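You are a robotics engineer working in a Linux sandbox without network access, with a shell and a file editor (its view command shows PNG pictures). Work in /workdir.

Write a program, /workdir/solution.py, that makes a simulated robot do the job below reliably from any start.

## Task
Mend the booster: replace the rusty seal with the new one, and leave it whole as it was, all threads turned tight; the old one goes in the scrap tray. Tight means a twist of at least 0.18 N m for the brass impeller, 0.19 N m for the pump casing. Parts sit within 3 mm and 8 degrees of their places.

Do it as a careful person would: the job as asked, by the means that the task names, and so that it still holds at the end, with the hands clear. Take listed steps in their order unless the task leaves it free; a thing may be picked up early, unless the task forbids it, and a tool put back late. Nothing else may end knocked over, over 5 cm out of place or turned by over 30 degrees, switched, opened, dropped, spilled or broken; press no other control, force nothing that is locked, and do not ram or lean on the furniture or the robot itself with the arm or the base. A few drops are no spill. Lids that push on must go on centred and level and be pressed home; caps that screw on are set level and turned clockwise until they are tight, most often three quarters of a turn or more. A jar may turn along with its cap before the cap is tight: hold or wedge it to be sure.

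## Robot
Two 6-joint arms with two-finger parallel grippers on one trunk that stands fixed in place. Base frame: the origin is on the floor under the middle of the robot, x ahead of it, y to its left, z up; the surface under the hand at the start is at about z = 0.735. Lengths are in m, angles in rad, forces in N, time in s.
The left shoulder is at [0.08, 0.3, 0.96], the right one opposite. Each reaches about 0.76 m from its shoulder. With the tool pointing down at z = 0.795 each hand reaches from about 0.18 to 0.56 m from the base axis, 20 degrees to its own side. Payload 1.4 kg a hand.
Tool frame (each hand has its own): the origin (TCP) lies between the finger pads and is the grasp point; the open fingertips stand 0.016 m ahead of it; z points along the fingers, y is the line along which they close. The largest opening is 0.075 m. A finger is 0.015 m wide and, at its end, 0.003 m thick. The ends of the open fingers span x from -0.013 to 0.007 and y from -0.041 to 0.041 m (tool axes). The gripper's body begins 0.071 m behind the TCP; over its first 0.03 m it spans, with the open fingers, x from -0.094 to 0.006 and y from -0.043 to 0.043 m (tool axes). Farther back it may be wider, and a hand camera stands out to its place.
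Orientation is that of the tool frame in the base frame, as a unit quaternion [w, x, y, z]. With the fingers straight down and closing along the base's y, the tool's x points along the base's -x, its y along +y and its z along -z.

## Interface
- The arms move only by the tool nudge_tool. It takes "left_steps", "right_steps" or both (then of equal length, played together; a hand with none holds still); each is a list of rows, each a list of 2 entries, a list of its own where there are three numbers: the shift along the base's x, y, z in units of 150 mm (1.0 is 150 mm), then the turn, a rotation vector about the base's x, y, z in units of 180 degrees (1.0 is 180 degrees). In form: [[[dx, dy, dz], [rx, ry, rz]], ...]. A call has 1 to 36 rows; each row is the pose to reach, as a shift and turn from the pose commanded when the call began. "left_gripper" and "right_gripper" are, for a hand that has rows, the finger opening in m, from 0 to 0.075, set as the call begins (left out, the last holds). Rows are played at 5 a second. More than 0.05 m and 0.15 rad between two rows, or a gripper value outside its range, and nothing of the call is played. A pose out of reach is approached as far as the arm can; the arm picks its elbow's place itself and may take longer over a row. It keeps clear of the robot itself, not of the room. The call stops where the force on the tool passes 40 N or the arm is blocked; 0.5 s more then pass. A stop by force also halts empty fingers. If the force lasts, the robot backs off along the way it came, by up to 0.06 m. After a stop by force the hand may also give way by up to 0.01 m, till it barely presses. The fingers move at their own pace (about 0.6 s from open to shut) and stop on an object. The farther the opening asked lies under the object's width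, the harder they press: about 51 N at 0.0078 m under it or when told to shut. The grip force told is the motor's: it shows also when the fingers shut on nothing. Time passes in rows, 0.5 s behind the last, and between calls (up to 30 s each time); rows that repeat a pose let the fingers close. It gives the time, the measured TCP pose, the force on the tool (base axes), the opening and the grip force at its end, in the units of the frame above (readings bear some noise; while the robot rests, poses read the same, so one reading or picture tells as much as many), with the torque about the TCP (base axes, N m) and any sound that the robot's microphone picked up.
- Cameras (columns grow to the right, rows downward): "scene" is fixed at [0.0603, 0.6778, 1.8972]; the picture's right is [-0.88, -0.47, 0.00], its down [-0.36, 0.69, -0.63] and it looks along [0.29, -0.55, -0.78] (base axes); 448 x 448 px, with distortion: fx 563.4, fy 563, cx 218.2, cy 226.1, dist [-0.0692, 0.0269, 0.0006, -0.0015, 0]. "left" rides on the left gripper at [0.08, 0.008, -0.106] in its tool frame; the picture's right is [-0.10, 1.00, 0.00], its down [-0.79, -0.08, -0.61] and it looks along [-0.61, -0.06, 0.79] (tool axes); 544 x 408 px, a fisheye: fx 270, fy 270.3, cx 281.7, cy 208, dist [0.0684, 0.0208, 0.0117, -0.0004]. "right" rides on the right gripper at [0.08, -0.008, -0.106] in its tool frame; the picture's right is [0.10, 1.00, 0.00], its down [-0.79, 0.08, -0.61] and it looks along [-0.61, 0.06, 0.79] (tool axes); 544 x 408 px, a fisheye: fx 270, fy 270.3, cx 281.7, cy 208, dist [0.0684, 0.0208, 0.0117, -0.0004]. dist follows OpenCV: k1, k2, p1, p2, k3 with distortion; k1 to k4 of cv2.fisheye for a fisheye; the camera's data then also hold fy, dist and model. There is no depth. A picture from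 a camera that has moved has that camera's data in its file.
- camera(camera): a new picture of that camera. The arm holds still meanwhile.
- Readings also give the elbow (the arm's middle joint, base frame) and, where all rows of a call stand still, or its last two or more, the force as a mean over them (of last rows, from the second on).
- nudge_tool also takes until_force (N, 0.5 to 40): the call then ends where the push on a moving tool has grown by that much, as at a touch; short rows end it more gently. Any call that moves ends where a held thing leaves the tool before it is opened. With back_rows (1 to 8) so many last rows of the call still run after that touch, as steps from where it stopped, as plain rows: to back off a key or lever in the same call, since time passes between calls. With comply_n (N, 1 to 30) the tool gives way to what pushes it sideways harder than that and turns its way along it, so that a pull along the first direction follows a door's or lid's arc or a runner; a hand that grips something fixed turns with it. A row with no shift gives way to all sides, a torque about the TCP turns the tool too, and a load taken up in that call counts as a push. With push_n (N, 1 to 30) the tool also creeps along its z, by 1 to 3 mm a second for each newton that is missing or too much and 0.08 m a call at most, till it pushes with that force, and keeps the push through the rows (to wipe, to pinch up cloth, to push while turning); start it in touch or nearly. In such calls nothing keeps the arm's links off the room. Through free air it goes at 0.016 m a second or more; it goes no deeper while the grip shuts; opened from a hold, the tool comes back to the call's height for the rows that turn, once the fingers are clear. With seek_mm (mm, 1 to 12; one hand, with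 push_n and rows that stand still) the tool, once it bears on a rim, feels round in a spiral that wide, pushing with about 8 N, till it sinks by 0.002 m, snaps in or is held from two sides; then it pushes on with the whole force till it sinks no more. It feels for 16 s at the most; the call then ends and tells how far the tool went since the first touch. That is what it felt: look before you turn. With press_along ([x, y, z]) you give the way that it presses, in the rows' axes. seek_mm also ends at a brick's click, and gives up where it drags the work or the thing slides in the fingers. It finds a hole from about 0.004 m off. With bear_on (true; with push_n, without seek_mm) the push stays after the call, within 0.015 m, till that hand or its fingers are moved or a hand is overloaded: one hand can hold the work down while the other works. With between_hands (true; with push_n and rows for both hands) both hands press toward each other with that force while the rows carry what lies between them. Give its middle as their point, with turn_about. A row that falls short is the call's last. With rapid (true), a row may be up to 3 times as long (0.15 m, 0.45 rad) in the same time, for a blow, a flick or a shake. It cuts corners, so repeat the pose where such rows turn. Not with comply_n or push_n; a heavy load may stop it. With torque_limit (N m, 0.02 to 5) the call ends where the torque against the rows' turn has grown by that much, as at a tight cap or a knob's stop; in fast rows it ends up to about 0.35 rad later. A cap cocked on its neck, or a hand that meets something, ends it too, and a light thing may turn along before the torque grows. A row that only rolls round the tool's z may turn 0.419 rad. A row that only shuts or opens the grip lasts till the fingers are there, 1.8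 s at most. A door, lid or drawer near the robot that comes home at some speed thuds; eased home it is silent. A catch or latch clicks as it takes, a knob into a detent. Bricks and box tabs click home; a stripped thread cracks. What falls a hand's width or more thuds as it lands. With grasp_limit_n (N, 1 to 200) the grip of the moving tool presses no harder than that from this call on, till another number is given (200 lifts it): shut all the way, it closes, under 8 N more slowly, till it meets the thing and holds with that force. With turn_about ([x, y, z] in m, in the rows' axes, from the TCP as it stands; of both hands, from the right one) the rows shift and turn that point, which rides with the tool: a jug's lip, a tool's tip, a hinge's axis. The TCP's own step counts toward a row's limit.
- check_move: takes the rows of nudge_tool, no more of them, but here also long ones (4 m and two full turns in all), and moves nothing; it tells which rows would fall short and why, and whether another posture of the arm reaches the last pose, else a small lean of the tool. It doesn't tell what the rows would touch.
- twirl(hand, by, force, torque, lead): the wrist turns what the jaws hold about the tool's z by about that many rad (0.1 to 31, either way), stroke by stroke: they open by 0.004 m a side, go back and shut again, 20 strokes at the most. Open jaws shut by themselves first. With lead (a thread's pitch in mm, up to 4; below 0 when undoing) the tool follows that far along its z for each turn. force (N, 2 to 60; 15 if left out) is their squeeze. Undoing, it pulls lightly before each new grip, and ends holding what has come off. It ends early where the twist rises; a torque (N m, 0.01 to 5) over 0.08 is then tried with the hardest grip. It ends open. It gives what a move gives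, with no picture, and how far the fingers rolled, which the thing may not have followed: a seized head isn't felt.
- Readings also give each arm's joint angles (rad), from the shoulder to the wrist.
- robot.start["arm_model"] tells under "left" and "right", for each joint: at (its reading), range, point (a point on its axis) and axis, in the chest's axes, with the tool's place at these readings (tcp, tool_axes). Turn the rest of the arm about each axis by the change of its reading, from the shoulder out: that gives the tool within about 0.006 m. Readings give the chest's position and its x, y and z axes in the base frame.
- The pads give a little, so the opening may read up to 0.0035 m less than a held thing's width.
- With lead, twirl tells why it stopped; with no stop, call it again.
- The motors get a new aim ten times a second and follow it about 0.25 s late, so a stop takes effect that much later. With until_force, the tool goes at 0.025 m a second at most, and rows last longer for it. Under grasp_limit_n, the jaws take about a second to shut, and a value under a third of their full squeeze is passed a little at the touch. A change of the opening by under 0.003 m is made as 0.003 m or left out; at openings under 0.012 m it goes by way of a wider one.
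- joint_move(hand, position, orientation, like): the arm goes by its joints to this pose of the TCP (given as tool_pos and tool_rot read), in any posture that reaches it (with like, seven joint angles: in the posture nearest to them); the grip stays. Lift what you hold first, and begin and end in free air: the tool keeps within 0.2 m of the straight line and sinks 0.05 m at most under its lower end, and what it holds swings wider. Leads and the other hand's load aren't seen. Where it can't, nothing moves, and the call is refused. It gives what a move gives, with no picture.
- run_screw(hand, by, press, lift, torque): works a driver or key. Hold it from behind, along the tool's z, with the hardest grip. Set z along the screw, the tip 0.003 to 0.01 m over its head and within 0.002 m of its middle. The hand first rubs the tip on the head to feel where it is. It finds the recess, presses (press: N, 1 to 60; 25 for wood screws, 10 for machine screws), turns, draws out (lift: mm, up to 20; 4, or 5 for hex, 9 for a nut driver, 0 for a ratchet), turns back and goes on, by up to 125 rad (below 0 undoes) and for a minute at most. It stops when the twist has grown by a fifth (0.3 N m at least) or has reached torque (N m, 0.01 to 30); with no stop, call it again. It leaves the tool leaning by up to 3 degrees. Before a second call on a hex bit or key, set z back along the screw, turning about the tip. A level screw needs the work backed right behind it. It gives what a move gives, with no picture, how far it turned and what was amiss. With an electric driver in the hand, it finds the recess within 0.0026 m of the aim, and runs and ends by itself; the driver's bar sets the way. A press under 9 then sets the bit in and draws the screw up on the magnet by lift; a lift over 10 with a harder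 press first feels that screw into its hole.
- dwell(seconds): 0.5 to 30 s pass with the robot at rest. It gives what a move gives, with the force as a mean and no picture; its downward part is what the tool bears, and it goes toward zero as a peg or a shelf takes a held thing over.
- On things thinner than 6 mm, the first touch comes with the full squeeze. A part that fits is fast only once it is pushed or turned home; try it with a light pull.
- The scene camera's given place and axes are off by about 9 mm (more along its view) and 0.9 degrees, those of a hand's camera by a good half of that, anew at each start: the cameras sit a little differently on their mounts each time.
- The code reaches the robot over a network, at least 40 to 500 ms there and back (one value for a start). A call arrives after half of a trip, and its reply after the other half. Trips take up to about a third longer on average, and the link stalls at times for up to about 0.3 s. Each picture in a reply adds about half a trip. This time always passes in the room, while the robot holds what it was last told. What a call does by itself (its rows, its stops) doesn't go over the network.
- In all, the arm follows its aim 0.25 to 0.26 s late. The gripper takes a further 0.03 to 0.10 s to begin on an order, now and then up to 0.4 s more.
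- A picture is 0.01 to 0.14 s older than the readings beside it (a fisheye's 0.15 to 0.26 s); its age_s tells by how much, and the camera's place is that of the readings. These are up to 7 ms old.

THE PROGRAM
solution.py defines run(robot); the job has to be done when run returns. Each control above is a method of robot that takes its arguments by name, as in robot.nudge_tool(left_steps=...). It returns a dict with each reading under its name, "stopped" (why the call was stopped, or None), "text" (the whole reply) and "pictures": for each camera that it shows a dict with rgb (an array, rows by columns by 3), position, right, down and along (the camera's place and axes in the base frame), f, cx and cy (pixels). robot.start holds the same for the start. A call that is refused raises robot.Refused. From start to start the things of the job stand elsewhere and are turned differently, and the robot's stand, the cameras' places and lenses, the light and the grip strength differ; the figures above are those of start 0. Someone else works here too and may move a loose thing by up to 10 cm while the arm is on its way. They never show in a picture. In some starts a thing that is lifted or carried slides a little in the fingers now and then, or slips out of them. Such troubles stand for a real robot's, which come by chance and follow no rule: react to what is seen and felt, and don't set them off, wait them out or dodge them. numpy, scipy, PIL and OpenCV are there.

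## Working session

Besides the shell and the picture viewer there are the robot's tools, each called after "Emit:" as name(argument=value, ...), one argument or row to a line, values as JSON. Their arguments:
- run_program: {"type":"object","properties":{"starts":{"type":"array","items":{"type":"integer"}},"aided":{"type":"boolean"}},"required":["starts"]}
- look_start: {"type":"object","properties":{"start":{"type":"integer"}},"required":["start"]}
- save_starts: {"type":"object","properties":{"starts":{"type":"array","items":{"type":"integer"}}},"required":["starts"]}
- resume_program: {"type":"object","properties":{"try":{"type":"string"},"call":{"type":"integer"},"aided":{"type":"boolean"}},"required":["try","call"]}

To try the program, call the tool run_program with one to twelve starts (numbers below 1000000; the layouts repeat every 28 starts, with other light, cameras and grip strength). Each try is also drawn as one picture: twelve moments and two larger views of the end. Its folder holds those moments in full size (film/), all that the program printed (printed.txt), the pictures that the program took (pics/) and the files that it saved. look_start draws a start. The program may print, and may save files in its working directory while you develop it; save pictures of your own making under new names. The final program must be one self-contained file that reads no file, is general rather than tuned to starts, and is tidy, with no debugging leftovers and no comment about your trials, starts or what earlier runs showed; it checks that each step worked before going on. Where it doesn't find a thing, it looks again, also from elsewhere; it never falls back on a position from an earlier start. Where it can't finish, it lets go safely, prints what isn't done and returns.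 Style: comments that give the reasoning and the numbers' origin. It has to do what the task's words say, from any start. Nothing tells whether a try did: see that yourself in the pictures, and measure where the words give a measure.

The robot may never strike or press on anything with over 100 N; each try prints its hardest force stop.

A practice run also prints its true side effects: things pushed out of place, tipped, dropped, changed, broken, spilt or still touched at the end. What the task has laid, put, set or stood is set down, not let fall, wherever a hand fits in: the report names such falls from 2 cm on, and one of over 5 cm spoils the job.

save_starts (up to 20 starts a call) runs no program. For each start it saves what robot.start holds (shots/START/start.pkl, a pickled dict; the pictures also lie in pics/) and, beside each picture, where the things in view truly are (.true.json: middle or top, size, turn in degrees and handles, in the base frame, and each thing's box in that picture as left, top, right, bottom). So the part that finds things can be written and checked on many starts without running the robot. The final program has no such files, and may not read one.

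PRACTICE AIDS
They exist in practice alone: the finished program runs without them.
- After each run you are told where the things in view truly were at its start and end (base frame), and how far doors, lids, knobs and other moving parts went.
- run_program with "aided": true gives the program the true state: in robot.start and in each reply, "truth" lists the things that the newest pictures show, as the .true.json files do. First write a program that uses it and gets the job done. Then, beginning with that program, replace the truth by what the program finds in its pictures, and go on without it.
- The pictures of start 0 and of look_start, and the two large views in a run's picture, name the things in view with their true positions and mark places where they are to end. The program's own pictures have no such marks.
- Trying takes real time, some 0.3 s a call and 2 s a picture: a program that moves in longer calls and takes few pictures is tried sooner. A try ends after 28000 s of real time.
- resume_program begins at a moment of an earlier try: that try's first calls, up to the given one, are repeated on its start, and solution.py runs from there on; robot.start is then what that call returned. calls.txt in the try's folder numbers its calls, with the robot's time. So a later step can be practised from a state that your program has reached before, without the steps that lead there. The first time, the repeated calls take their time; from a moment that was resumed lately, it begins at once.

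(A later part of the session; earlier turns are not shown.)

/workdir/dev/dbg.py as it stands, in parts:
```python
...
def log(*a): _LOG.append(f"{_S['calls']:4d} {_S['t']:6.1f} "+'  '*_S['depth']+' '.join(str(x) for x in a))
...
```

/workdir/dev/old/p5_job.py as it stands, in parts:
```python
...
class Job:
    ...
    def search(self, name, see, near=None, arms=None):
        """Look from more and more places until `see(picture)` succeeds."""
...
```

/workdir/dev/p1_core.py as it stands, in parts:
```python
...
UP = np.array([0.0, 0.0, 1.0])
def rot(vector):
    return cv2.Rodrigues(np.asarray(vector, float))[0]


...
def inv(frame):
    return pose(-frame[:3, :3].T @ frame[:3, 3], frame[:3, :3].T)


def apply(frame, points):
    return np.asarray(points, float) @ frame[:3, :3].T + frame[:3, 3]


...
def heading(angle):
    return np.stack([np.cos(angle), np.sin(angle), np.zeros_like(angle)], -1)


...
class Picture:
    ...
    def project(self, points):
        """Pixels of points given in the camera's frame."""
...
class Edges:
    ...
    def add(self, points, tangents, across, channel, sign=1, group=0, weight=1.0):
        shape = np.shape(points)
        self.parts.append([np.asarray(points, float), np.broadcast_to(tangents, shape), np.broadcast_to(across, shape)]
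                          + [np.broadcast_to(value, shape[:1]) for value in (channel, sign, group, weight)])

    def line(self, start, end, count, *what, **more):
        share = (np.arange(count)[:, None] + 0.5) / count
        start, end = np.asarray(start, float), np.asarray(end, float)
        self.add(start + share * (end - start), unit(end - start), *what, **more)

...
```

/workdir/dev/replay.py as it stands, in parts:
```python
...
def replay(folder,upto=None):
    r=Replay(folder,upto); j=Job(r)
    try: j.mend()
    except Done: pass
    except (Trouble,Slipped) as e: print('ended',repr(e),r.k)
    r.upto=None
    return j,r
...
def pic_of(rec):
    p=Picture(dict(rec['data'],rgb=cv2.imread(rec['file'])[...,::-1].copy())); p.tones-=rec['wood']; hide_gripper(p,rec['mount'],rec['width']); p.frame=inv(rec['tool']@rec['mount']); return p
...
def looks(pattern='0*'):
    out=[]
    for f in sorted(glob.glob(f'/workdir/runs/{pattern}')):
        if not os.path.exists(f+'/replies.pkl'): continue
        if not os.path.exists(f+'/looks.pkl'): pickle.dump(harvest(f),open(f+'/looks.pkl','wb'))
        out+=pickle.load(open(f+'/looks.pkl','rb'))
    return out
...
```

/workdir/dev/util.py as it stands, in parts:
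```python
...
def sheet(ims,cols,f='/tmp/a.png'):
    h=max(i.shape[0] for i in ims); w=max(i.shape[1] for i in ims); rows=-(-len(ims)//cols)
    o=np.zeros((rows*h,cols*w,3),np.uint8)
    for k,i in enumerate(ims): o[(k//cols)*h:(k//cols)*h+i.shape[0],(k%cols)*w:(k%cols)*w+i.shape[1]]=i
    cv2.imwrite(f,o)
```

Emit:
run_program(
  starts=[9,12,13,15,16,18],
  aided=true,
)

```text
start 9: the program ran to its end; ended at 1136 s after 589 calls; force stops 0; side effects: none; picture: runs/028_start9/film.png
truly, at the start (base frame, m): new seal middle [0.339, 0.241, 0.757], turned -37.0 degrees; pump casing middle [0.482, 0.05, 0.876], turned -90.0 degrees; scrap tray top [0.552, -0.205, 0.751], turned -90.0 degrees; scrap tray middle [0.552, -0.205, 0.759], turned -90.0 degrees; booster pump body middle [0.489, 0.05, 0.808], turned -90.0 degrees; seal repair kit board middle [0.482, 0.05, 0.757], turned -90.0 degrees; seal repair leaflet middle [0.787, 0.171, 0.868], turned -91.0 degrees
truly, at the end (base frame, m): pump casing middle [0.482, 0.05, 0.876], turned -62.0 degrees; rusty seal middle [0.555, -0.201, 0.761], turned -124.0 degrees; scrap tray top [0.552, -0.205, 0.751], turned -90.0 degrees; scrap tray middle [0.552, -0.205, 0.759], turned -90.0 degrees; booster pump body middle [0.489, 0.05, 0.808], turned -90.0 degrees; seal repair kit board middle [0.482, 0.05, 0.757], turned -90.0 degrees
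 589 1136.4 TRUTH casing [0.0 0.0 876.0] t0 y-62.0 | diffuser [0.0 -1.0 863.0] t0 y-94.0 | impeller [0.0 0.0 866.0] t0 y-75.0 | rusty seal [73.0 -251.0 761.0] t0 y-124.0 | new seal [1.0 0.0 849.0] t0 y-56.0
 414  830.6       TIGHT True 0.59
 583 1127.3       TIGHT True 0.63
calls 589 pics 76 t 1136.4 cpu 16

start 12: the program ran to its end; ended at 1256 s after 644 calls; force stops 0; side effects: none; picture: runs/028_start12/film.png
truly, at the start (base frame, m): new seal middle [0.352, 0.26, 0.757], turned -166.0 degrees; pump casing middle [0.482, 0.1, 0.876], turned -90.0 degrees; scrap tray top [0.552, -0.155, 0.751], turned -90.0 degrees; booster pump body middle [0.489, 0.1, 0.808], turned -90.0 degrees; scrap tray middle [0.552, -0.155, 0.759], turned -90.0 degrees; seal repair kit board middle [0.482, 0.1, 0.757], turned -90.0 degrees
truly, at the end (base frame, m): pump casing middle [0.482, 0.1, 0.876], turned -56.0 degrees; rusty seal middle [0.558, -0.143, 0.761], turned -117.0 degrees; scrap tray top [0.552, -0.155, 0.751], turned -90.0 degrees; booster pump body middle [0.489, 0.1, 0.808], turned -90.0 degrees; seal repair kit board middle [0.482, 0.1, 0.757], turned -90.0 degrees; scrap tray middle [0.552, -0.155, 0.759], turned -90.0 degrees
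 644 1256.2 TRUTH casing [0.0 0.0 876.0] t0 y-56.0 | diffuser [0.0 1.0 863.0] t0 y-90.0 | impeller [0.0 0.0 866.0] t0 y-77.0 | rusty seal [76.0 -243.0 761.0] t0 y-117.0 | new seal [0.0 0.0 849.0] t0 y170.0
 253  536.0         STOP stopped in row 5 (left hand): the held thing left the tool; the commanded pose is now the measured one
 253  536.0 TROUBLE the new seal slips out of the fingers
 277  590.4 TROUBLE the new seal doesn't stay as it is gripped
 466  948.6       TIGHT True 0.49
 638 1247.3       TIGHT True 0.7
calls 644 pics 85 t 1256.2 cpu 37

start 13: the program ran to its end; ended at 1481 s after 746 calls; force stops 0; side effects: none; picture: runs/028_start13/film.png
truly, at the start (base frame, m): new seal middle [0.285, 0.133, 0.757], turned -79.0 degrees; pump casing middle [0.432, 0.0, 0.876], turned -90.0 degrees; scrap tray top [0.502, -0.255, 0.751], turned -90.0 degrees; scrap tray middle [0.502, -0.255, 0.759], turned -90.0 degrees; booster pump body middle [0.439, 0.0, 0.808], turned -90.0 degrees; seal repair kit board middle [0.432, 0.0, 0.757], turned -90.0 degrees; seal repair leaflet middle [0.772, -0.087, 0.868], turned -88.0 degrees
truly, at the end (base frame, m): new seal middle [0.433, 0.001, 0.849], turned -83.0 degrees; white diffuser middle [0.433, 0.001, 0.863], turned -95.0 degrees; brass impeller middle [0.433, 0.001, 0.866], turned -96.0 degrees; pump casing middle [0.433, 0.001, 0.876], turned -50.0 degrees; rusty seal middle [0.507, -0.253, 0.761], turned -124.0 degrees; scrap tray top [0.502, -0.255, 0.751], turned -90.0 degrees; scrap tray middle [0.502, -0.255, 0.759], turned -90.0 degrees; booster pump body middle [0.44, 0.001, 0.808], turned -90.0 degrees; seal repair kit board middle [0.432, 0.0, 0.757], turned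 -90.0 degrees
 746 1481.2 TRUTH casing [1.0 1.0 876.0] t0 y-50.0 | diffuser [1.0 1.0 863.0] t0 y-95.0 | impeller [1.0 1.0 866.0] t0 y-96.0 | rusty seal [75.0 -253.0 761.0] t0 y-124.0 | new seal [1.0 1.0 849.0] t0 y-83.0
 407  935.1       TIGHT True 0.46
 740 1470.5       TIGHT True 0.66
calls 746 pics 97 t 1481.2 cpu 19

start 15: the program ran to its end; ended at 1179 s after 599 calls; force stops 0; side effects: none; picture: runs/028_start15/film.png
truly, at the start (base frame, m): new seal middle [0.484, 0.262, 0.757], turned 22.0 degrees; pump casing middle [0.482, 0.05, 0.876], turned -90.0 degrees; scrap tray top [0.552, -0.205, 0.751], turned -90.0 degrees; scrap tray middle [0.552, -0.205, 0.759], turned -90.0 degrees; booster pump body middle [0.489, 0.05, 0.808], turned -90.0 degrees; seal repair kit board middle [0.482, 0.05, 0.757], turned -90.0 degrees
truly, at the end (base frame, m): pump casing middle [0.482, 0.05, 0.876], turned -62.0 degrees; rusty seal middle [0.555, -0.201, 0.761], turned -119.0 degrees; scrap tray top [0.552, -0.205, 0.751], turned -90.0 degrees; scrap tray middle [0.552, -0.205, 0.759], turned -90.0 degrees; booster pump body middle [0.489, 0.05, 0.808], turned -90.0 degrees; seal repair kit board middle [0.482, 0.05, 0.757], turned -90.0 degrees
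 599 1179.4 TRUTH casing [0.0 0.0 876.0] t0 y-62.0 | diffuser [0.0 0.0 863.0] t0 y-90.0 | impeller [0.0 0.0 866.0] t0 y-81.0 | rusty seal [73.0 -251.0 761.0] t0 y-119.0 | new seal [0.0 0.0 849.0] t0 y-4.0
 236  509.9       STOP stopped in row 1 (right hand): the held thing left the tool; the commanded pose is now the measured one
 433  890.1       TIGHT True 0.54
 593 1170.4       TIGHT True 0.68
calls 599 pics 76 t 1179.4 cpu 16

start 16: the program ran to its end; ended at 1417 s after 612 calls; force stops 0; side effects: none; picture: runs/028_start16/film.png
truly, at the start (base frame, m): new seal middle [0.362, 0.213, 0.757], turned 86.0 degrees; brass impeller middle [0.382, 0.05, 0.866], turned -90.0 degrees; pump casing middle [0.382, 0.05, 0.876], turned -90.0 degrees; scrap tray top [0.452, -0.205, 0.751], turned -90.0 degrees; scrap tray middle [0.452, -0.205, 0.759], turned -90.0 degrees; booster pump body middle [0.389, 0.05, 0.808], turned -90.0 degrees; seal repair kit board middle [0.382, 0.05, 0.757], turned -90.0 degrees; seal repair leaflet middle [0.759, 0.127, 0.868], turned -77.0 degrees
truly, at the end (base frame, m): brass impeller middle [0.382, 0.05, 0.866], turned -75.0 degrees; pump casing middle [0.382, 0.05, 0.876], turned -67.0 degrees; rusty seal middle [0.457, -0.201, 0.761], turned -122.0 degrees; scrap tray top [0.452, -0.205, 0.751], turned -90.0 degrees; scrap tray middle [0.452, -0.205, 0.759], turned -90.0 degrees; booster pump body middle [0.389, 0.05, 0.808], turned -90.0 degrees; seal repair kit board middle [0.382, 0.05, 0.757], turned -90.0 degrees
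 612 1416.7 TRUTH casing [0.0 0.0 876.0] t0 y-67.0 | diffuser [1.0 0.0 863.0] t0 y-90.0 | impeller [0.0 0.0 866.0] t0 y-75.0 | rusty seal [75.0 -251.0 761.0] t0 y-122.0 | new seal [0.0 0.0 849.0] t0 y65.0
 443 1058.3       TIGHT True 0.48
 606 1405.5       TIGHT True 0.63
calls 612 pics 85 t 1416.7 cpu 24

start 18: the program ran to its end; ended at 1346 s after 591 calls; force stops 0; side effects: none; picture: runs/028_start18/film.png
truly, at the start (base frame, m): new seal middle [0.269, 0.076, 0.757], turned -30.0 degrees; brass impeller middle [0.382, 0.05, 0.866], turned -90.0 degrees; pump casing middle [0.382, 0.05, 0.876], turned -90.0 degrees; scrap tray top [0.452, -0.205, 0.751], turned -90.0 degrees; scrap tray middle [0.452, -0.205, 0.759], turned -90.0 degrees; booster pump body middle [0.389, 0.05, 0.808], turned -90.0 degrees; seal repair kit board middle [0.382, 0.05, 0.757], turned -90.0 degrees; seal repair leaflet middle [0.746, 0.02, 0.868], turned -91.0 degrees
truly, at the end (base frame, m): brass impeller middle [0.382, 0.05, 0.866], turned -84.0 degrees; pump casing middle [0.382, 0.05, 0.876], turned -69.0 degrees; rusty seal middle [0.456, -0.2, 0.761], turned -123.0 degrees; scrap tray top [0.452, -0.205, 0.751], turned -90.0 degrees; scrap tray middle [0.452, -0.205, 0.759], turned -90.0 degrees; booster pump body middle [0.389, 0.05, 0.808], turned -90.0 degrees; seal repair kit board middle [0.382, 0.05, 0.757], turned -90.0 degrees
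 591 1345.9 TRUTH casing [0.0 0.0 876.0] t0 y-69.0 | diffuser [0.0 0.0 863.0] t0 y-91.0 | impeller [0.0 0.0 866.0] t0 y-84.0 | rusty seal [74.0 -250.0 761.0] t0 y-123.0 | new seal [0.0 0.0 849.0] t0 y-10.0
 414  986.9       TIGHT True 0.51
 585 1334.5       TIGHT True 0.7
calls 591 pics 77 t 1345.9 cpu 15
```

```bash
cd /workdir/runs; awk '$1>=250 && $1<=305' 028_start12/log.txt | grep -v "settle\|lower" | cut -c1-330 | head -42; echo; grep -c BLOCKED 028_*/log.txt; grep "==\|BLOCKED" 028_start13/log.txt | cut -c1-100 | awk '$1>230' | head -40; grep -B3 "TIGHT True" 028_*/log.txt | grep swing | awk '{print $7}' | tr '\n' ' '
```

```text
 252  534.1       grip True w 0.0249 pads-place [-1.7 0.0 17.7]
 252  534.1     == insert left
 253  536.0         STOP stopped in row 5 (left hand): the held thing left the tool; the commanded pose is now the measured one
 253  536.0 TROUBLE the new seal slips out of the fingers
 253  536.0 TRUTH casing [1.0 240.0 783.0] t0 y-24.0 | diffuser [-98.0 300.0 771.0] t0 y-47.0 | impeller [86.0 138.0 754.0] t0 y-38.0 | rusty seal [76.0 -243.0 761.0] t0 y-117.0 | new seal [-130.0 165.0 757.0] t0 y-170.0
 253  536.0 == withdraw new seal
 257  542.0   look l [-137.5 161.6 932.8] y-7 sh 0.73/375 sur [-3.2 -1.0 0.7] [0.1 -0.0 -0.1] pump [0.5 -0.4] [0.0]
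 257  542.0   == put_on new seal
 257  542.0       == find_part new seal
 259  544.2         look l [-137.7 103.6 961.2] y-19 sh 0.76/402 sur [2.7 1.7 1.5] [0.3 0.3 0.1] pump [0.5 -0.4] [0.0]
 259  544.2         loose new seal sh 0.55 c 0.73  [56.3 -17.4 851.7] lean [32.6] [-2.2] err [186.3 -182.4 94.7] ttilt 0 tyaw -170.0 [('fall', 0.55, 0.84), ('fall', 0.44, 0.83), ('stan', 0.54, 0.69), ('fall', 0.32, 0.72), ('fall', 0.47, 0.71), ('fall', 0.56, 0.82), ('fall', 0.46, 0.77)]
 261  555.4         look l [-72.7 198.1 961.3] y-0 sh 0.88/411 sur [-1.1 -1.6 -0.0] [-0.5 -0.1 -0.1] pump [0.5 -0.4] [0.0]
 261  555.4         loose new seal sh 0.98 c 0.50  [-128.3 163.6 753.4] lean [167.3] [-2.7] err [1.7 -1.4 -3.6] ttilt 0 tyaw -170.0 [('fall', 0.45, 0.71), ('fall', 0.42, 0.74), ('stan', 0.49, 0.69), ('fall', 0.5, 0.77), ('stan', 0.49, 0.69), ('fall', 0.98, 1.18), ('fall', 0.4, 0.67), ('fall', 0.52, 0.82)]
 261  555.4     TRUTH casing [1.0 240.0 783.0] t0 y-24.0 | diffuser [-98.0 300.0 771.0] t0 y-47.0 | impeller [86.0 138.0 754.0] t0 y-38.0 | rusty seal [76.0 -243.0 761.0] t0 y-117.0 | new seal [-130.0 165.0 757.0] t0 y-170.0
 261  555.4     == pick new seal
 261  555.4       plan_pick left [-7.0 43.0]
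 263  566.8       look l [-129.6 166.4 903.7] y-7 sh 0.70/340 sur [-1.2 1.4 -2.0] [0.3 -0.2 0.1] pump [0.5 -0.4] [0.0]
 263  566.8       loose new seal sh 0.61 c 0.80  [-128.5 165.0 753.8] lean [0.0] [-0.0] err [1.5 0.0 -3.2] ttilt 0 tyaw -170.0 [('stan', 0.61, 0.94), ('fall', 0.77, 1.1)]
 265  569.4       look l [-124.1 164.6 798.8] y-7 sh 0.63/303 sur [2.2 -0.5 -1.0] [0.1 0.2 0.1] pump [0.5 -0.4] [0.0]
 265  569.4       loose new seal sh 0.62 c 0.81  [-131.0 165.5 756.8] lean [0.0] [-0.0] err [-1.0 0.5 -0.2] ttilt 0 tyaw -170.0 [('stan', 0.62, 0.94)]
 274  584.3       grip True w 0.0249 pads-place [-1.2 0.1 16.4]
 274  584.3     == insert left
 277  590.4       look l [-0.8 1.4 900.7] y-26 sh 0.83/237 sur [0.3 0.5 -0.2] [0.4 0.3 -0.2] pump [0.5 -0.4] [0.0] | LOAD [2.7 -0.7 882.6] [6.7 -3.5] sh 0.54 c 0.84 hold [7.0 -0.6 23.1] err [4.9 -3.3 -2.4] ttilt 1 tyaw 171.0
 277  590.4 TROUBLE the new seal doesn't stay as it is gripped
 277  590.4 TRUTH casing [1.0 240.0 783.0] t0 y-24.0 | diffuser [-98.0 300.0 771.0] t0 y-47.0 | impeller [86.0 138.0 754.0] t0 y-38.0 | rusty seal [76.0 -243.0 761.0] t0 y-117.0 | new seal [-1.0 2.0 895.0] t1 y171.0
 277  590.4 == withdraw new seal
 279  593.7   free True [6.9]
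 281  594.7   look l [-4.1 2.8 911.6] y-26 sh 0.85/242 sur [-0.3 -0.5 -0.6] [-0.1 0.0 -0.1] pump [0.5 -0.4] [0.0] | LOAD [-3.3 2.3 893.6] [2.3 -1.5] sh 0.44 c 0.68 hold [9.1 -0.2 21.2] err [2.1 -0.9 -0.4] ttilt 2 tyaw 170.0
 281  594.7   spot [-100.0 100.0 764.5] [-17.4 43.0]
 281  594.7   == put_down left   
 283  598.1     look l [-101.2 99.8 797.1] y-17 sh 0.63/241 sur [0.3 -0.9 0.1] [-0.3 -0.3 -0.0] pump [0.5 -0.4] [0.0] | LOAD [-100.0 99.1 779.5] [-1.4 0.7] sh 0.48 c 0.54 hold [9.3 -0.2 20.6] err [-0.3 0.3 -0.5] ttilt 1 tyaw 178.0
 294  610.4   == put_on new seal
 294  610.4     == pick new seal
 294  610.4       plan_pick left [-17.4 27.0]
 296  612.3       look l [-98.1 100.7 907.4] y-17 sh 0.74/368 sur [-1.1 0.6 2.3] [0.1 0.1 0.0] pump [0.5 -0.4] [0.0]
 296  612.3       loose new seal sh 0.51 c 0.83  [-97.7 99.9 758.5] lean [0.0] [-0.0] err [-0.7 0.9 1.5] ttilt 0 tyaw 178.0 [('stan', 0.51, 0.85)]
 298  614.3       look l [-93.4 98.8 794.8] y-17 sh 0.70/257 sur [1.6 -0.1 -1.4] [-0.1 -0.1 0.1] pump [0.5 -0.4] [0.0]
 298  614.3       loose new seal sh 0.70 c 0.84  [-96.8 99.4 756.5] lean [0.0] [-0.0] err [0.2 0.4 -0.5] ttilt 0 tyaw 178.0 [('stan', 0.7, 1.04)]

028_start12/log.txt:0
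028_start13/log.txt:10
028_start15/log.txt:0
028_start16/log.txt:1
028_start18/log.txt:1
028_start9/log.txt:0
 242  561.8   == put_on new seal
 242  561.8     == pick new seal
 253  581.5     == insert left
 291  634.1   == put_on impeller
 291  634.1     == pick impeller
 306  664.6     == insert right
 331  701.2     == screw_on right
 411  939.9   == put_on diffuser
 411  939.9     == pick diffuser
 426  968.4     == insert right
 445  998.4       BLOCKED at 0.871 depth 0.9799 [-0.7 -2.0 871.0]
 464 1020.7       BLOCKED at 0.871 depth 0.9799 [1.3 -0.9 874.4]
 484 1044.6       BLOCKED at 0.871 depth 0.9799 [2.3 -0.5 874.4]
 514 1080.5       BLOCKED at 0.847 depth 0.9799 [-0.9 -1.9 849.7]
 530 1099.6       BLOCKED at 0.847 depth 0.9799 [-0.5 -1.8 849.9]
 546 1118.8       BLOCKED at 0.847 depth 0.9799 [-0.6 -1.8 849.9]
 560 1135.7       BLOCKED at 0.847 depth 0.9799 [-0.6 -1.7 849.9]
 573 1151.2       BLOCKED at 0.847 depth 0.9799 [-0.8 -1.5 850.1]
 589 1170.1       BLOCKED at 0.847 depth 0.9799 [-0.6 -1.7 849.9]
 605 1188.9       BLOCKED at 0.847 depth 0.9799 [-0.5 -2.2 850.0]
 630 1220.5   == put_on casing
 630 1220.5     == pick casing
 635 1227.5     == pick casing
 648 1251.6     == insert right
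 688 1308.3     == screw_on right
[-19.3] [-20.1] [-21.3] [-1.6] [-1.6] [-1.7] [-17.8] [-18.7] [-19.3] [-2.2] [-2.2] [-2.3] [-20.1] [-20.2] [-20.7] [-1.0] [-1.1] [-1.2] [-17.0] [-17.2] [-17.6] [-1.5] [-1.4] [-1.5] [-19.5] [-20.6] [-21.8] [1.1] [1.0] [0.9] [-30.2] [-31.3] [-32.1] [-0.2] [-0.2] [-0.3] 
```

```bash
cd /workdir/runs; awk '$1>=426 && $1<=632' 028_start13/log.txt | grep -v "settle" | sed -e 's/ sh [0-9.]*\/[0-9]* sur/ sur/' -e 's/look r \[[^]]*\]/look/' | cut -c1-215 | grep -v "lower True" | head -34; cd ../dev; python3 - <<'E'
exec(open('/workdir/dev/env.py').read()); exec(open('/workdir/dev/replay.py').read())
L=[r for r in looks('02[34]_*') if r['part']=='new seal' and (r['tool']@r['hold'])[2,3]>0.872]
seen=set(); ims=[]
for r in L:
    if r['folder'] in seen: continue
    seen.add(r['folder']); p=pic_of(r); F=inv(r['mount'])@r['hold']; eye=inv(F)[:3,3]; a0=np.arctan2(eye[1],eye[0])
    zs=np.arange(24,-4,-0.1)*1e-3; an=a0+np.linspace(-1,1,150)
    P=0.0128*heading(an)[None]+zs[:,None,None]*UP
    im=cv2.remap(np.ascontiguousarray(p.data['rgb'][...,::-1]),p.project(apply(F,P)).astype(np.float32),None,cv2.INTER_CUBIC); im=(255*(im/255.)**0.7).astype(np.uint8)
    for z in (0,5,10,15,20): cv2.line(im,(0,int((24-z)*10)),(8,int((24-z)*10)),(0,255,0))
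    ims.append(im)
sheet(ims[:9],9)
E
```

```text
 426  968.4       grip True w 0.0601 pads-place [0.2 -0.6 33.3]
 426  968.4     == insert right
 429  975.1       look y39 sur [4.5 0.8 1.7] [-1.4 -0.1 0.2] pump [0.4 -0.7] [-0.1] | LOAD [3.2 -3.2 893.3] [0.6 1.3] sh 0.83 c 0.76 hold [13.6 0.9 35.4] err [0.4 -0.7 1.3] ttilt 1 tyaw -92.0
 438  990.4       look y40 sur [-1.2 1.4 -0.2] [0.1 0.1 0.3] pump [0.4 -0.7] [-0.1] | LOAD [-1.2 0.4 875.8] [0.3 -0.0] sh 0.82 c 0.80 hold [13.6 0.9 35.5] err [0.9 -0.6 0.8] ttilt 0 tyaw -91.0
 444  998.4       lower False to 867.0 lag [0.2] [-1.6 0.7 7.2] [-1.2 -0.0 7.1] [1.5 2.0 8.2] [-0.2 -0.8 2.9] [0.3 -0.3 2.8] [1.2 0.2 2.2]
 445  998.4       look y40 sur [-0.5 0.4 -0.1] [-0.1 0.0 0.1] pump [0.4 -0.7] [-0.1] | LOAD [1.1 -0.2 869.1] [-0.1 -0.2] sh 0.80 c 0.67 hold [13.6 0.8 35.5] err [0.1 -0.3 1.1] ttilt 1 tyaw -91.0
 445  998.4       BLOCKED at 0.871 depth 0.9799 [-0.7 -2.0 871.0]
 450 1004.2       look y40 sur [-0.1 0.1 -0.0] [0.1 -0.0 -0.0] pump [0.4 -0.7] [-0.1] | LOAD [-0.3 -2.3 877.4] [-0.4 0.2] sh 0.80 c 0.66 hold [16.4 0.3 31.9] err [-1.5 -2.2 3.4] ttilt 1 tyaw -94.0
 463 1020.7       lower False to 867.0 lag [11.7] [0.6 0.3 7.7] [0.5 0.3 7.5] [0.6 0.3 7.4] [0.4 0.4 7.3] [0.2 0.7 7.2] [0.5 0.2 7.2] [0.5 0.1 7.1] [0.1 0.5 6.8] [0.1 0.6 6.7]
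 464 1020.7       look y40 sur [0.8 -0.7 0.6] [0.1 -0.2 -0.1] pump [0.4 -0.7] [-0.1] | LOAD [1.3 -0.9 874.4] [-0.4 -0.3] sh 0.79 c 0.63 hold [16.5 0.3 31.7] err [-1.9 -3.0 3.4] ttilt 1 tyaw -94.0
 464 1020.7       BLOCKED at 0.871 depth 0.9799 [1.3 -0.9 874.4]
 469 1026.9       look y40 sur [-0.4 0.5 -0.6] [-0.1 0.1 -0.1] pump [0.4 -0.7] [-0.1] | LOAD [1.4 -0.7 875.2] [0.2 0.2] sh 0.80 c 0.68 hold [16.5 0.3 31.6] err [-1.5 -2.6 3.2] ttilt 0 tyaw -94.0
 483 1044.6       lower False to 867.0 lag [11.0] [0.5 0.1 7.2] [0.7 0.2 7.1] [-0.0 1.0 7.1] [1.0 -0.1 7.2] [0.4 0.2 7.0] [0.2 0.6 6.9] [0.2 0.5 6.8] [0.3 0.5 6.7] [0.2 0.6 6.5]
 484 1044.6       look y40 sur [0.9 -1.0 1.0] [-0.0 0.0 0.0] pump [0.4 -0.7] [-0.1] | LOAD [2.3 -0.5 874.4] [-0.3 -0.4] sh 0.80 c 0.64 hold [16.5 0.3 31.8] err [-1.8 -2.7 3.4] ttilt 0 tyaw -94.0
 484 1044.6       BLOCKED at 0.871 depth 0.9799 [2.3 -0.5 874.4]
 488 1049.6       look y40 sur [0.3 -0.5 -1.1] [-0.0 0.1 -0.2] pump [0.4 -0.7] [-0.1] | LOAD [0.1 -2.1 874.2] [0.1 0.3] sh 0.79 c 0.62 hold [16.5 0.2 31.7] err [-1.8 -2.9 3.2] ttilt 1 tyaw -94.0
 503 1067.4       look y40 sur [-0.2 0.1 0.1] [-0.0 -0.1 0.1] pump [0.4 -0.7] [-0.1] | LOAD [-0.7 -1.2 852.6] [0.0 0.2] sh 0.81 c 0.82 hold [16.5 0.2 31.6] err [-1.7 -3.1 3.6] ttilt 1 tyaw -94.0
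 513 1080.5       lower False to 843.0 lag [10.7] [-0.8 -1.3 6.8] [-0.9 -1.0 7.0] [-0.8 -0.9 6.9] [-0.4 -1.0 6.7] [-0.7 -0.3 6.8] [-0.7 -0.5 6.6] [-0.8 -0.2 6.3] [-0.7 -0.2 5.8] [-0.4 -0.5 5.6]
 514 1080.5       look y40 sur [-0.8 -0.7 1.1] [0.0 0.1 -0.0] pump [0.4 -0.7] [-0.1] | LOAD [-0.9 -1.9 849.7] [0.1 0.2] sh 0.80 c 0.81 hold [16.4 0.2 31.7] err [-1.8 -2.8 4.7] ttilt 1 tyaw -94.0
 514 1080.5       BLOCKED at 0.847 depth 0.9799 [-0.9 -1.9 849.7]
 519 1086.7       look y40 sur [0.9 -0.0 -1.1] [-0.0 -0.1 -0.1] pump [0.4 -0.7] [-0.1] | LOAD [-0.5 -1.6 851.1] [0.3 0.5] sh 0.81 c 0.84 hold [16.4 0.2 31.6] err [-2.3 -3.3 3.1] ttilt 1 tyaw -94.0
 529 1099.6       lower False to 843.0 lag [10.2] [-0.5 -1.2 7.9] [-0.6 -0.9 7.6] [-0.7 -0.9 7.5] [-0.4 -0.8 7.3] [-0.4 -0.7 7.0] [-0.1 -0.7 6.8] [0.1 -0.8 6.5] [-0.1 -0.6 6.3] [-0.2 -0.5 6.2]
 530 1099.6       look y40 sur [-0.6 -0.6 0.8] [-0.1 0.1 -0.0] pump [0.4 -0.7] [-0.1] | LOAD [-0.5 -1.8 849.9] [0.1 0.4] sh 0.83 c 0.83 hold [16.4 0.2 31.7] err [-2.5 -3.7 2.9] ttilt 1 tyaw -94.0
 530 1099.6       BLOCKED at 0.847 depth 0.9799 [-0.5 -1.8 849.9]
 535 1105.8       look y40 sur [-0.1 0.8 -0.9] [-0.0 -0.0 0.1] pump [0.4 -0.7] [-0.1] | LOAD [-0.5 -1.7 850.6] [0.7 0.9] sh 0.83 c 0.82 hold [16.5 0.2 31.7] err [-2.2 -3.3 3.6] ttilt 1 tyaw -94.0
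 545 1118.8       lower False to 843.0 lag [9.4] [-1.4 -1.6 7.6] [-1.2 -1.7 7.7] [-1.6 -1.2 7.3] [-1.1 -1.3 7.0] [-1.5 -1.2 6.8] [-1.4 -1.1 6.4] [-0.0 -2.3 6.4] [-1.7 -0.6 5.9] [-0.9 -1.4 5.8]
 546 1118.8       look y40 sur [-0.8 -0.4 1.1] [0.0 -0.0 -0.0] pump [0.4 -0.7] [-0.1] | LOAD [-0.6 -1.8 849.9] [0.2 0.2] sh 0.81 c 0.84 hold [16.4 0.1 31.7] err [-2.5 -3.7 2.9] ttilt 1 tyaw -94.0
 546 1118.8       BLOCKED at 0.847 depth 0.9799 [-0.6 -1.8 849.9]
 550 1124.2       look y40 sur [0.7 0.1 -1.1] [0.1 0.1 -0.0] pump [0.4 -0.7] [-0.1] | LOAD [-0.5 -1.5 852.7] [0.4 0.3] sh 0.81 c 0.82 hold [16.5 0.2 31.7] err [-2.3 -3.3 3.7] ttilt 1 tyaw -94.0
 559 1135.7       lower False to 843.0 lag [5.5] [-0.2 -0.3 8.7] [-0.1 -0.6 7.3] [-0.4 -0.1 7.1] [1.0 -1.2 6.7] [-0.6 0.1 7.0] [-0.6 0.1 7.0] [-0.3 -0.3 7.0] [-0.2 -0.3 6.7] [-0.0 -0.7 6.4]
 560 1135.7       look y40 sur [-0.1 0.3 0.5] [0.0 -0.0 0.0] pump [0.4 -0.7] [-0.1] | LOAD [-0.6 -1.7 849.9] [0.1 -0.0] sh 0.82 c 0.80 hold [16.5 0.2 31.7] err [-2.5 -3.7 2.9] ttilt 0 tyaw -94.0
 560 1135.7       BLOCKED at 0.847 depth 0.9799 [-0.6 -1.7 849.9]
 562 1138.0       look y40 sur [0.1 0.2 -0.9] [0.1 0.1 0.1] pump [0.4 -0.7] [-0.1] | LOAD [-2.6 -3.5 852.9] [0.6 0.5] sh 0.81 c 0.81 hold [16.5 0.1 31.6] err [-2.4 -3.2 3.9] ttilt 1 tyaw -94.0
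 572 1151.2       lower False to 843.0 lag [3.3] [-0.3 -1.0 13.8] [-0.3 -1.1 13.9] [-0.6 -0.6 13.7] [-0.9 -0.2 12.0] [-0.8 -0.6 9.4] [-0.8 -0.3 8.7] [-0.9 -0.8 6.7] [-0.6 -1.0 6.5] [-0.7 -0.6 6.4]
```

View /tmp/a.png

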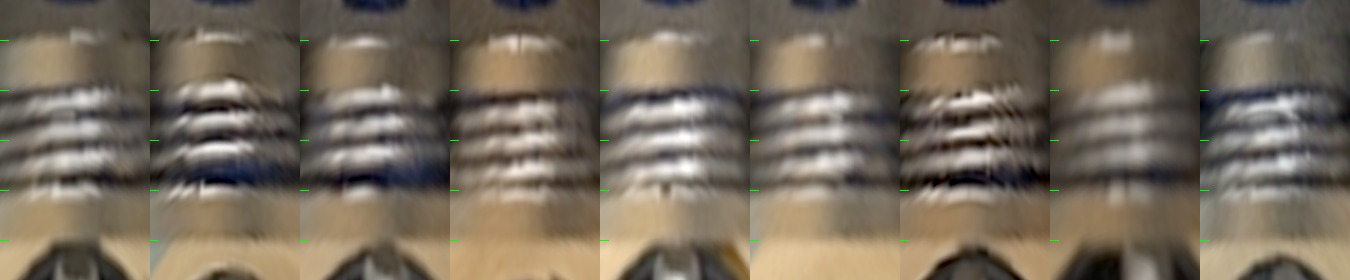

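```bash
cd /workdir/runs; for f in 02[0-8]_*/log.txt; do grep -B2 -A3 BLOCKED $f | awk -v f=$f '/lower False/{match($0,/lag \[[^]]*\]/); lag=substr($0,RSTART,RLENGTH)} /LOAD/{match($0,/err \[[^]]*\]/); e=substr($0,RSTART,RLENGTH); if(b){print f, b, lag, pre, "->", e; b=""}; pre=e} /BLOCKED/{b=$5" "$7" "$10}' | head -3; done | cut -c1-170; cd ../dev; python3 - <<'E'
exec(open('/workdir/dev/env.py').read()); exec(open('/workdir/dev/replay.py').read())
import collections
D=collections.defaultdict(list)
for f in sorted(glob.glob('/workdir/runs/02[348]_*/log.txt')):
    part=None; n=0
    for l in open(f):
        if '== put_on' in l: part=l.split('put_on')[1].strip()
        if '== insert' in l: n=1
        if 'BLOCKED' in l or 'screw_on' in l or 'TROUBLE' in l: n=0
        if n and 'LOAD' in l and 'err' in l:
            if n==2:
                e=np.array(re.search(r'err \[([^]]*)\]',l).group(1).split(),float); y=np.radians(float(re.search(r' y(-?\d+) ',l).group(1))); pump=np.array(re.search(r'pump \[([^]]*)\]',l).group(1).split(),float)
                D[part].append(rot(-UP*y)@(e-np.r_[pump,0]))
            n+=1
for k,v in D.items(): v=np.array(v); print(k,len(v),'mean',v.mean(0).round(2),'sd',v.std(0).round(2),'max',np.abs(v).max(0).round(1))
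E
```

```text
023_start3/log.txt 0.87 1.0144 870.0] lag [-0.8] err [-0.1 0.3 0.1] -> err [0.5 -0.6 -1.2]
023_start5/log.txt 0.87 0.9913 870.0] lag [-0.2] err [-0.6 -0.5 0.1] -> err [-0.9 -0.6 0.9]
024_start10/log.txt 0.87 1.0046 870.0] lag [1.8] err [0.8 0.5 0.4] -> err [2.6 1.1 -1.5]
024_start11/log.txt 0.87 1.0258 870.0] lag [-0.3] err [2.6 0.7 -0.1] -> err [4.9 2.3 -1.6]
024_start11/log.txt 0.87 1.005 870.0] lag [4.4] err [4.8 2.3 -1.5] -> err [2.2 0.7 -0.7]
024_start7/log.txt 0.858 0.9977 858.0] lag [1.5] err [1.9 -1.1 -0.2] -> err [1.4 -0.5 -0.2]
028_start13/log.txt 0.871 0.9799 871.0] lag [0.2] err [0.1 -0.3 1.1] -> err [-1.5 -2.2 3.4]
028_start13/log.txt 0.871 0.9799 874.4] lag [11.7] err [-1.9 -3.0 3.4] -> err [-1.5 -2.6 3.2]
028_start13/log.txt 0.871 0.9799 874.4] lag [11.0] err [-1.8 -2.7 3.4] -> err [-1.8 -2.9 3.2]
028_start16/log.txt 0.87 0.9927 870.0] lag [2.6] err [0.3 -0.2 0.4] -> err [0.2 -0.0 1.2]
028_start18/log.txt 0.879 1.0072 879.0] lag [-0.2] err [1.2 -1.1 0.9] -> err [1.5 -1.6 0.7]
new seal 19 mean [ 0.64 -0.23  0.11] sd [0.57 0.37 0.42] max [1.9 0.9 0.8]
impeller 16 mean [0.95 0.06 0.18] sd [0.86 0.34 0.56] max [2.6 0.6 1.1]
diffuser 15 mean [ 0.2  -0.05  1.28] sd [0.47 0.36 0.5 ] max [1.2 0.7 2.1]
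casing 15 mean [ 0.95 -0.06  1.08] sd [0.73 0.38 0.37] max [2.3 0.8 1.6]
```

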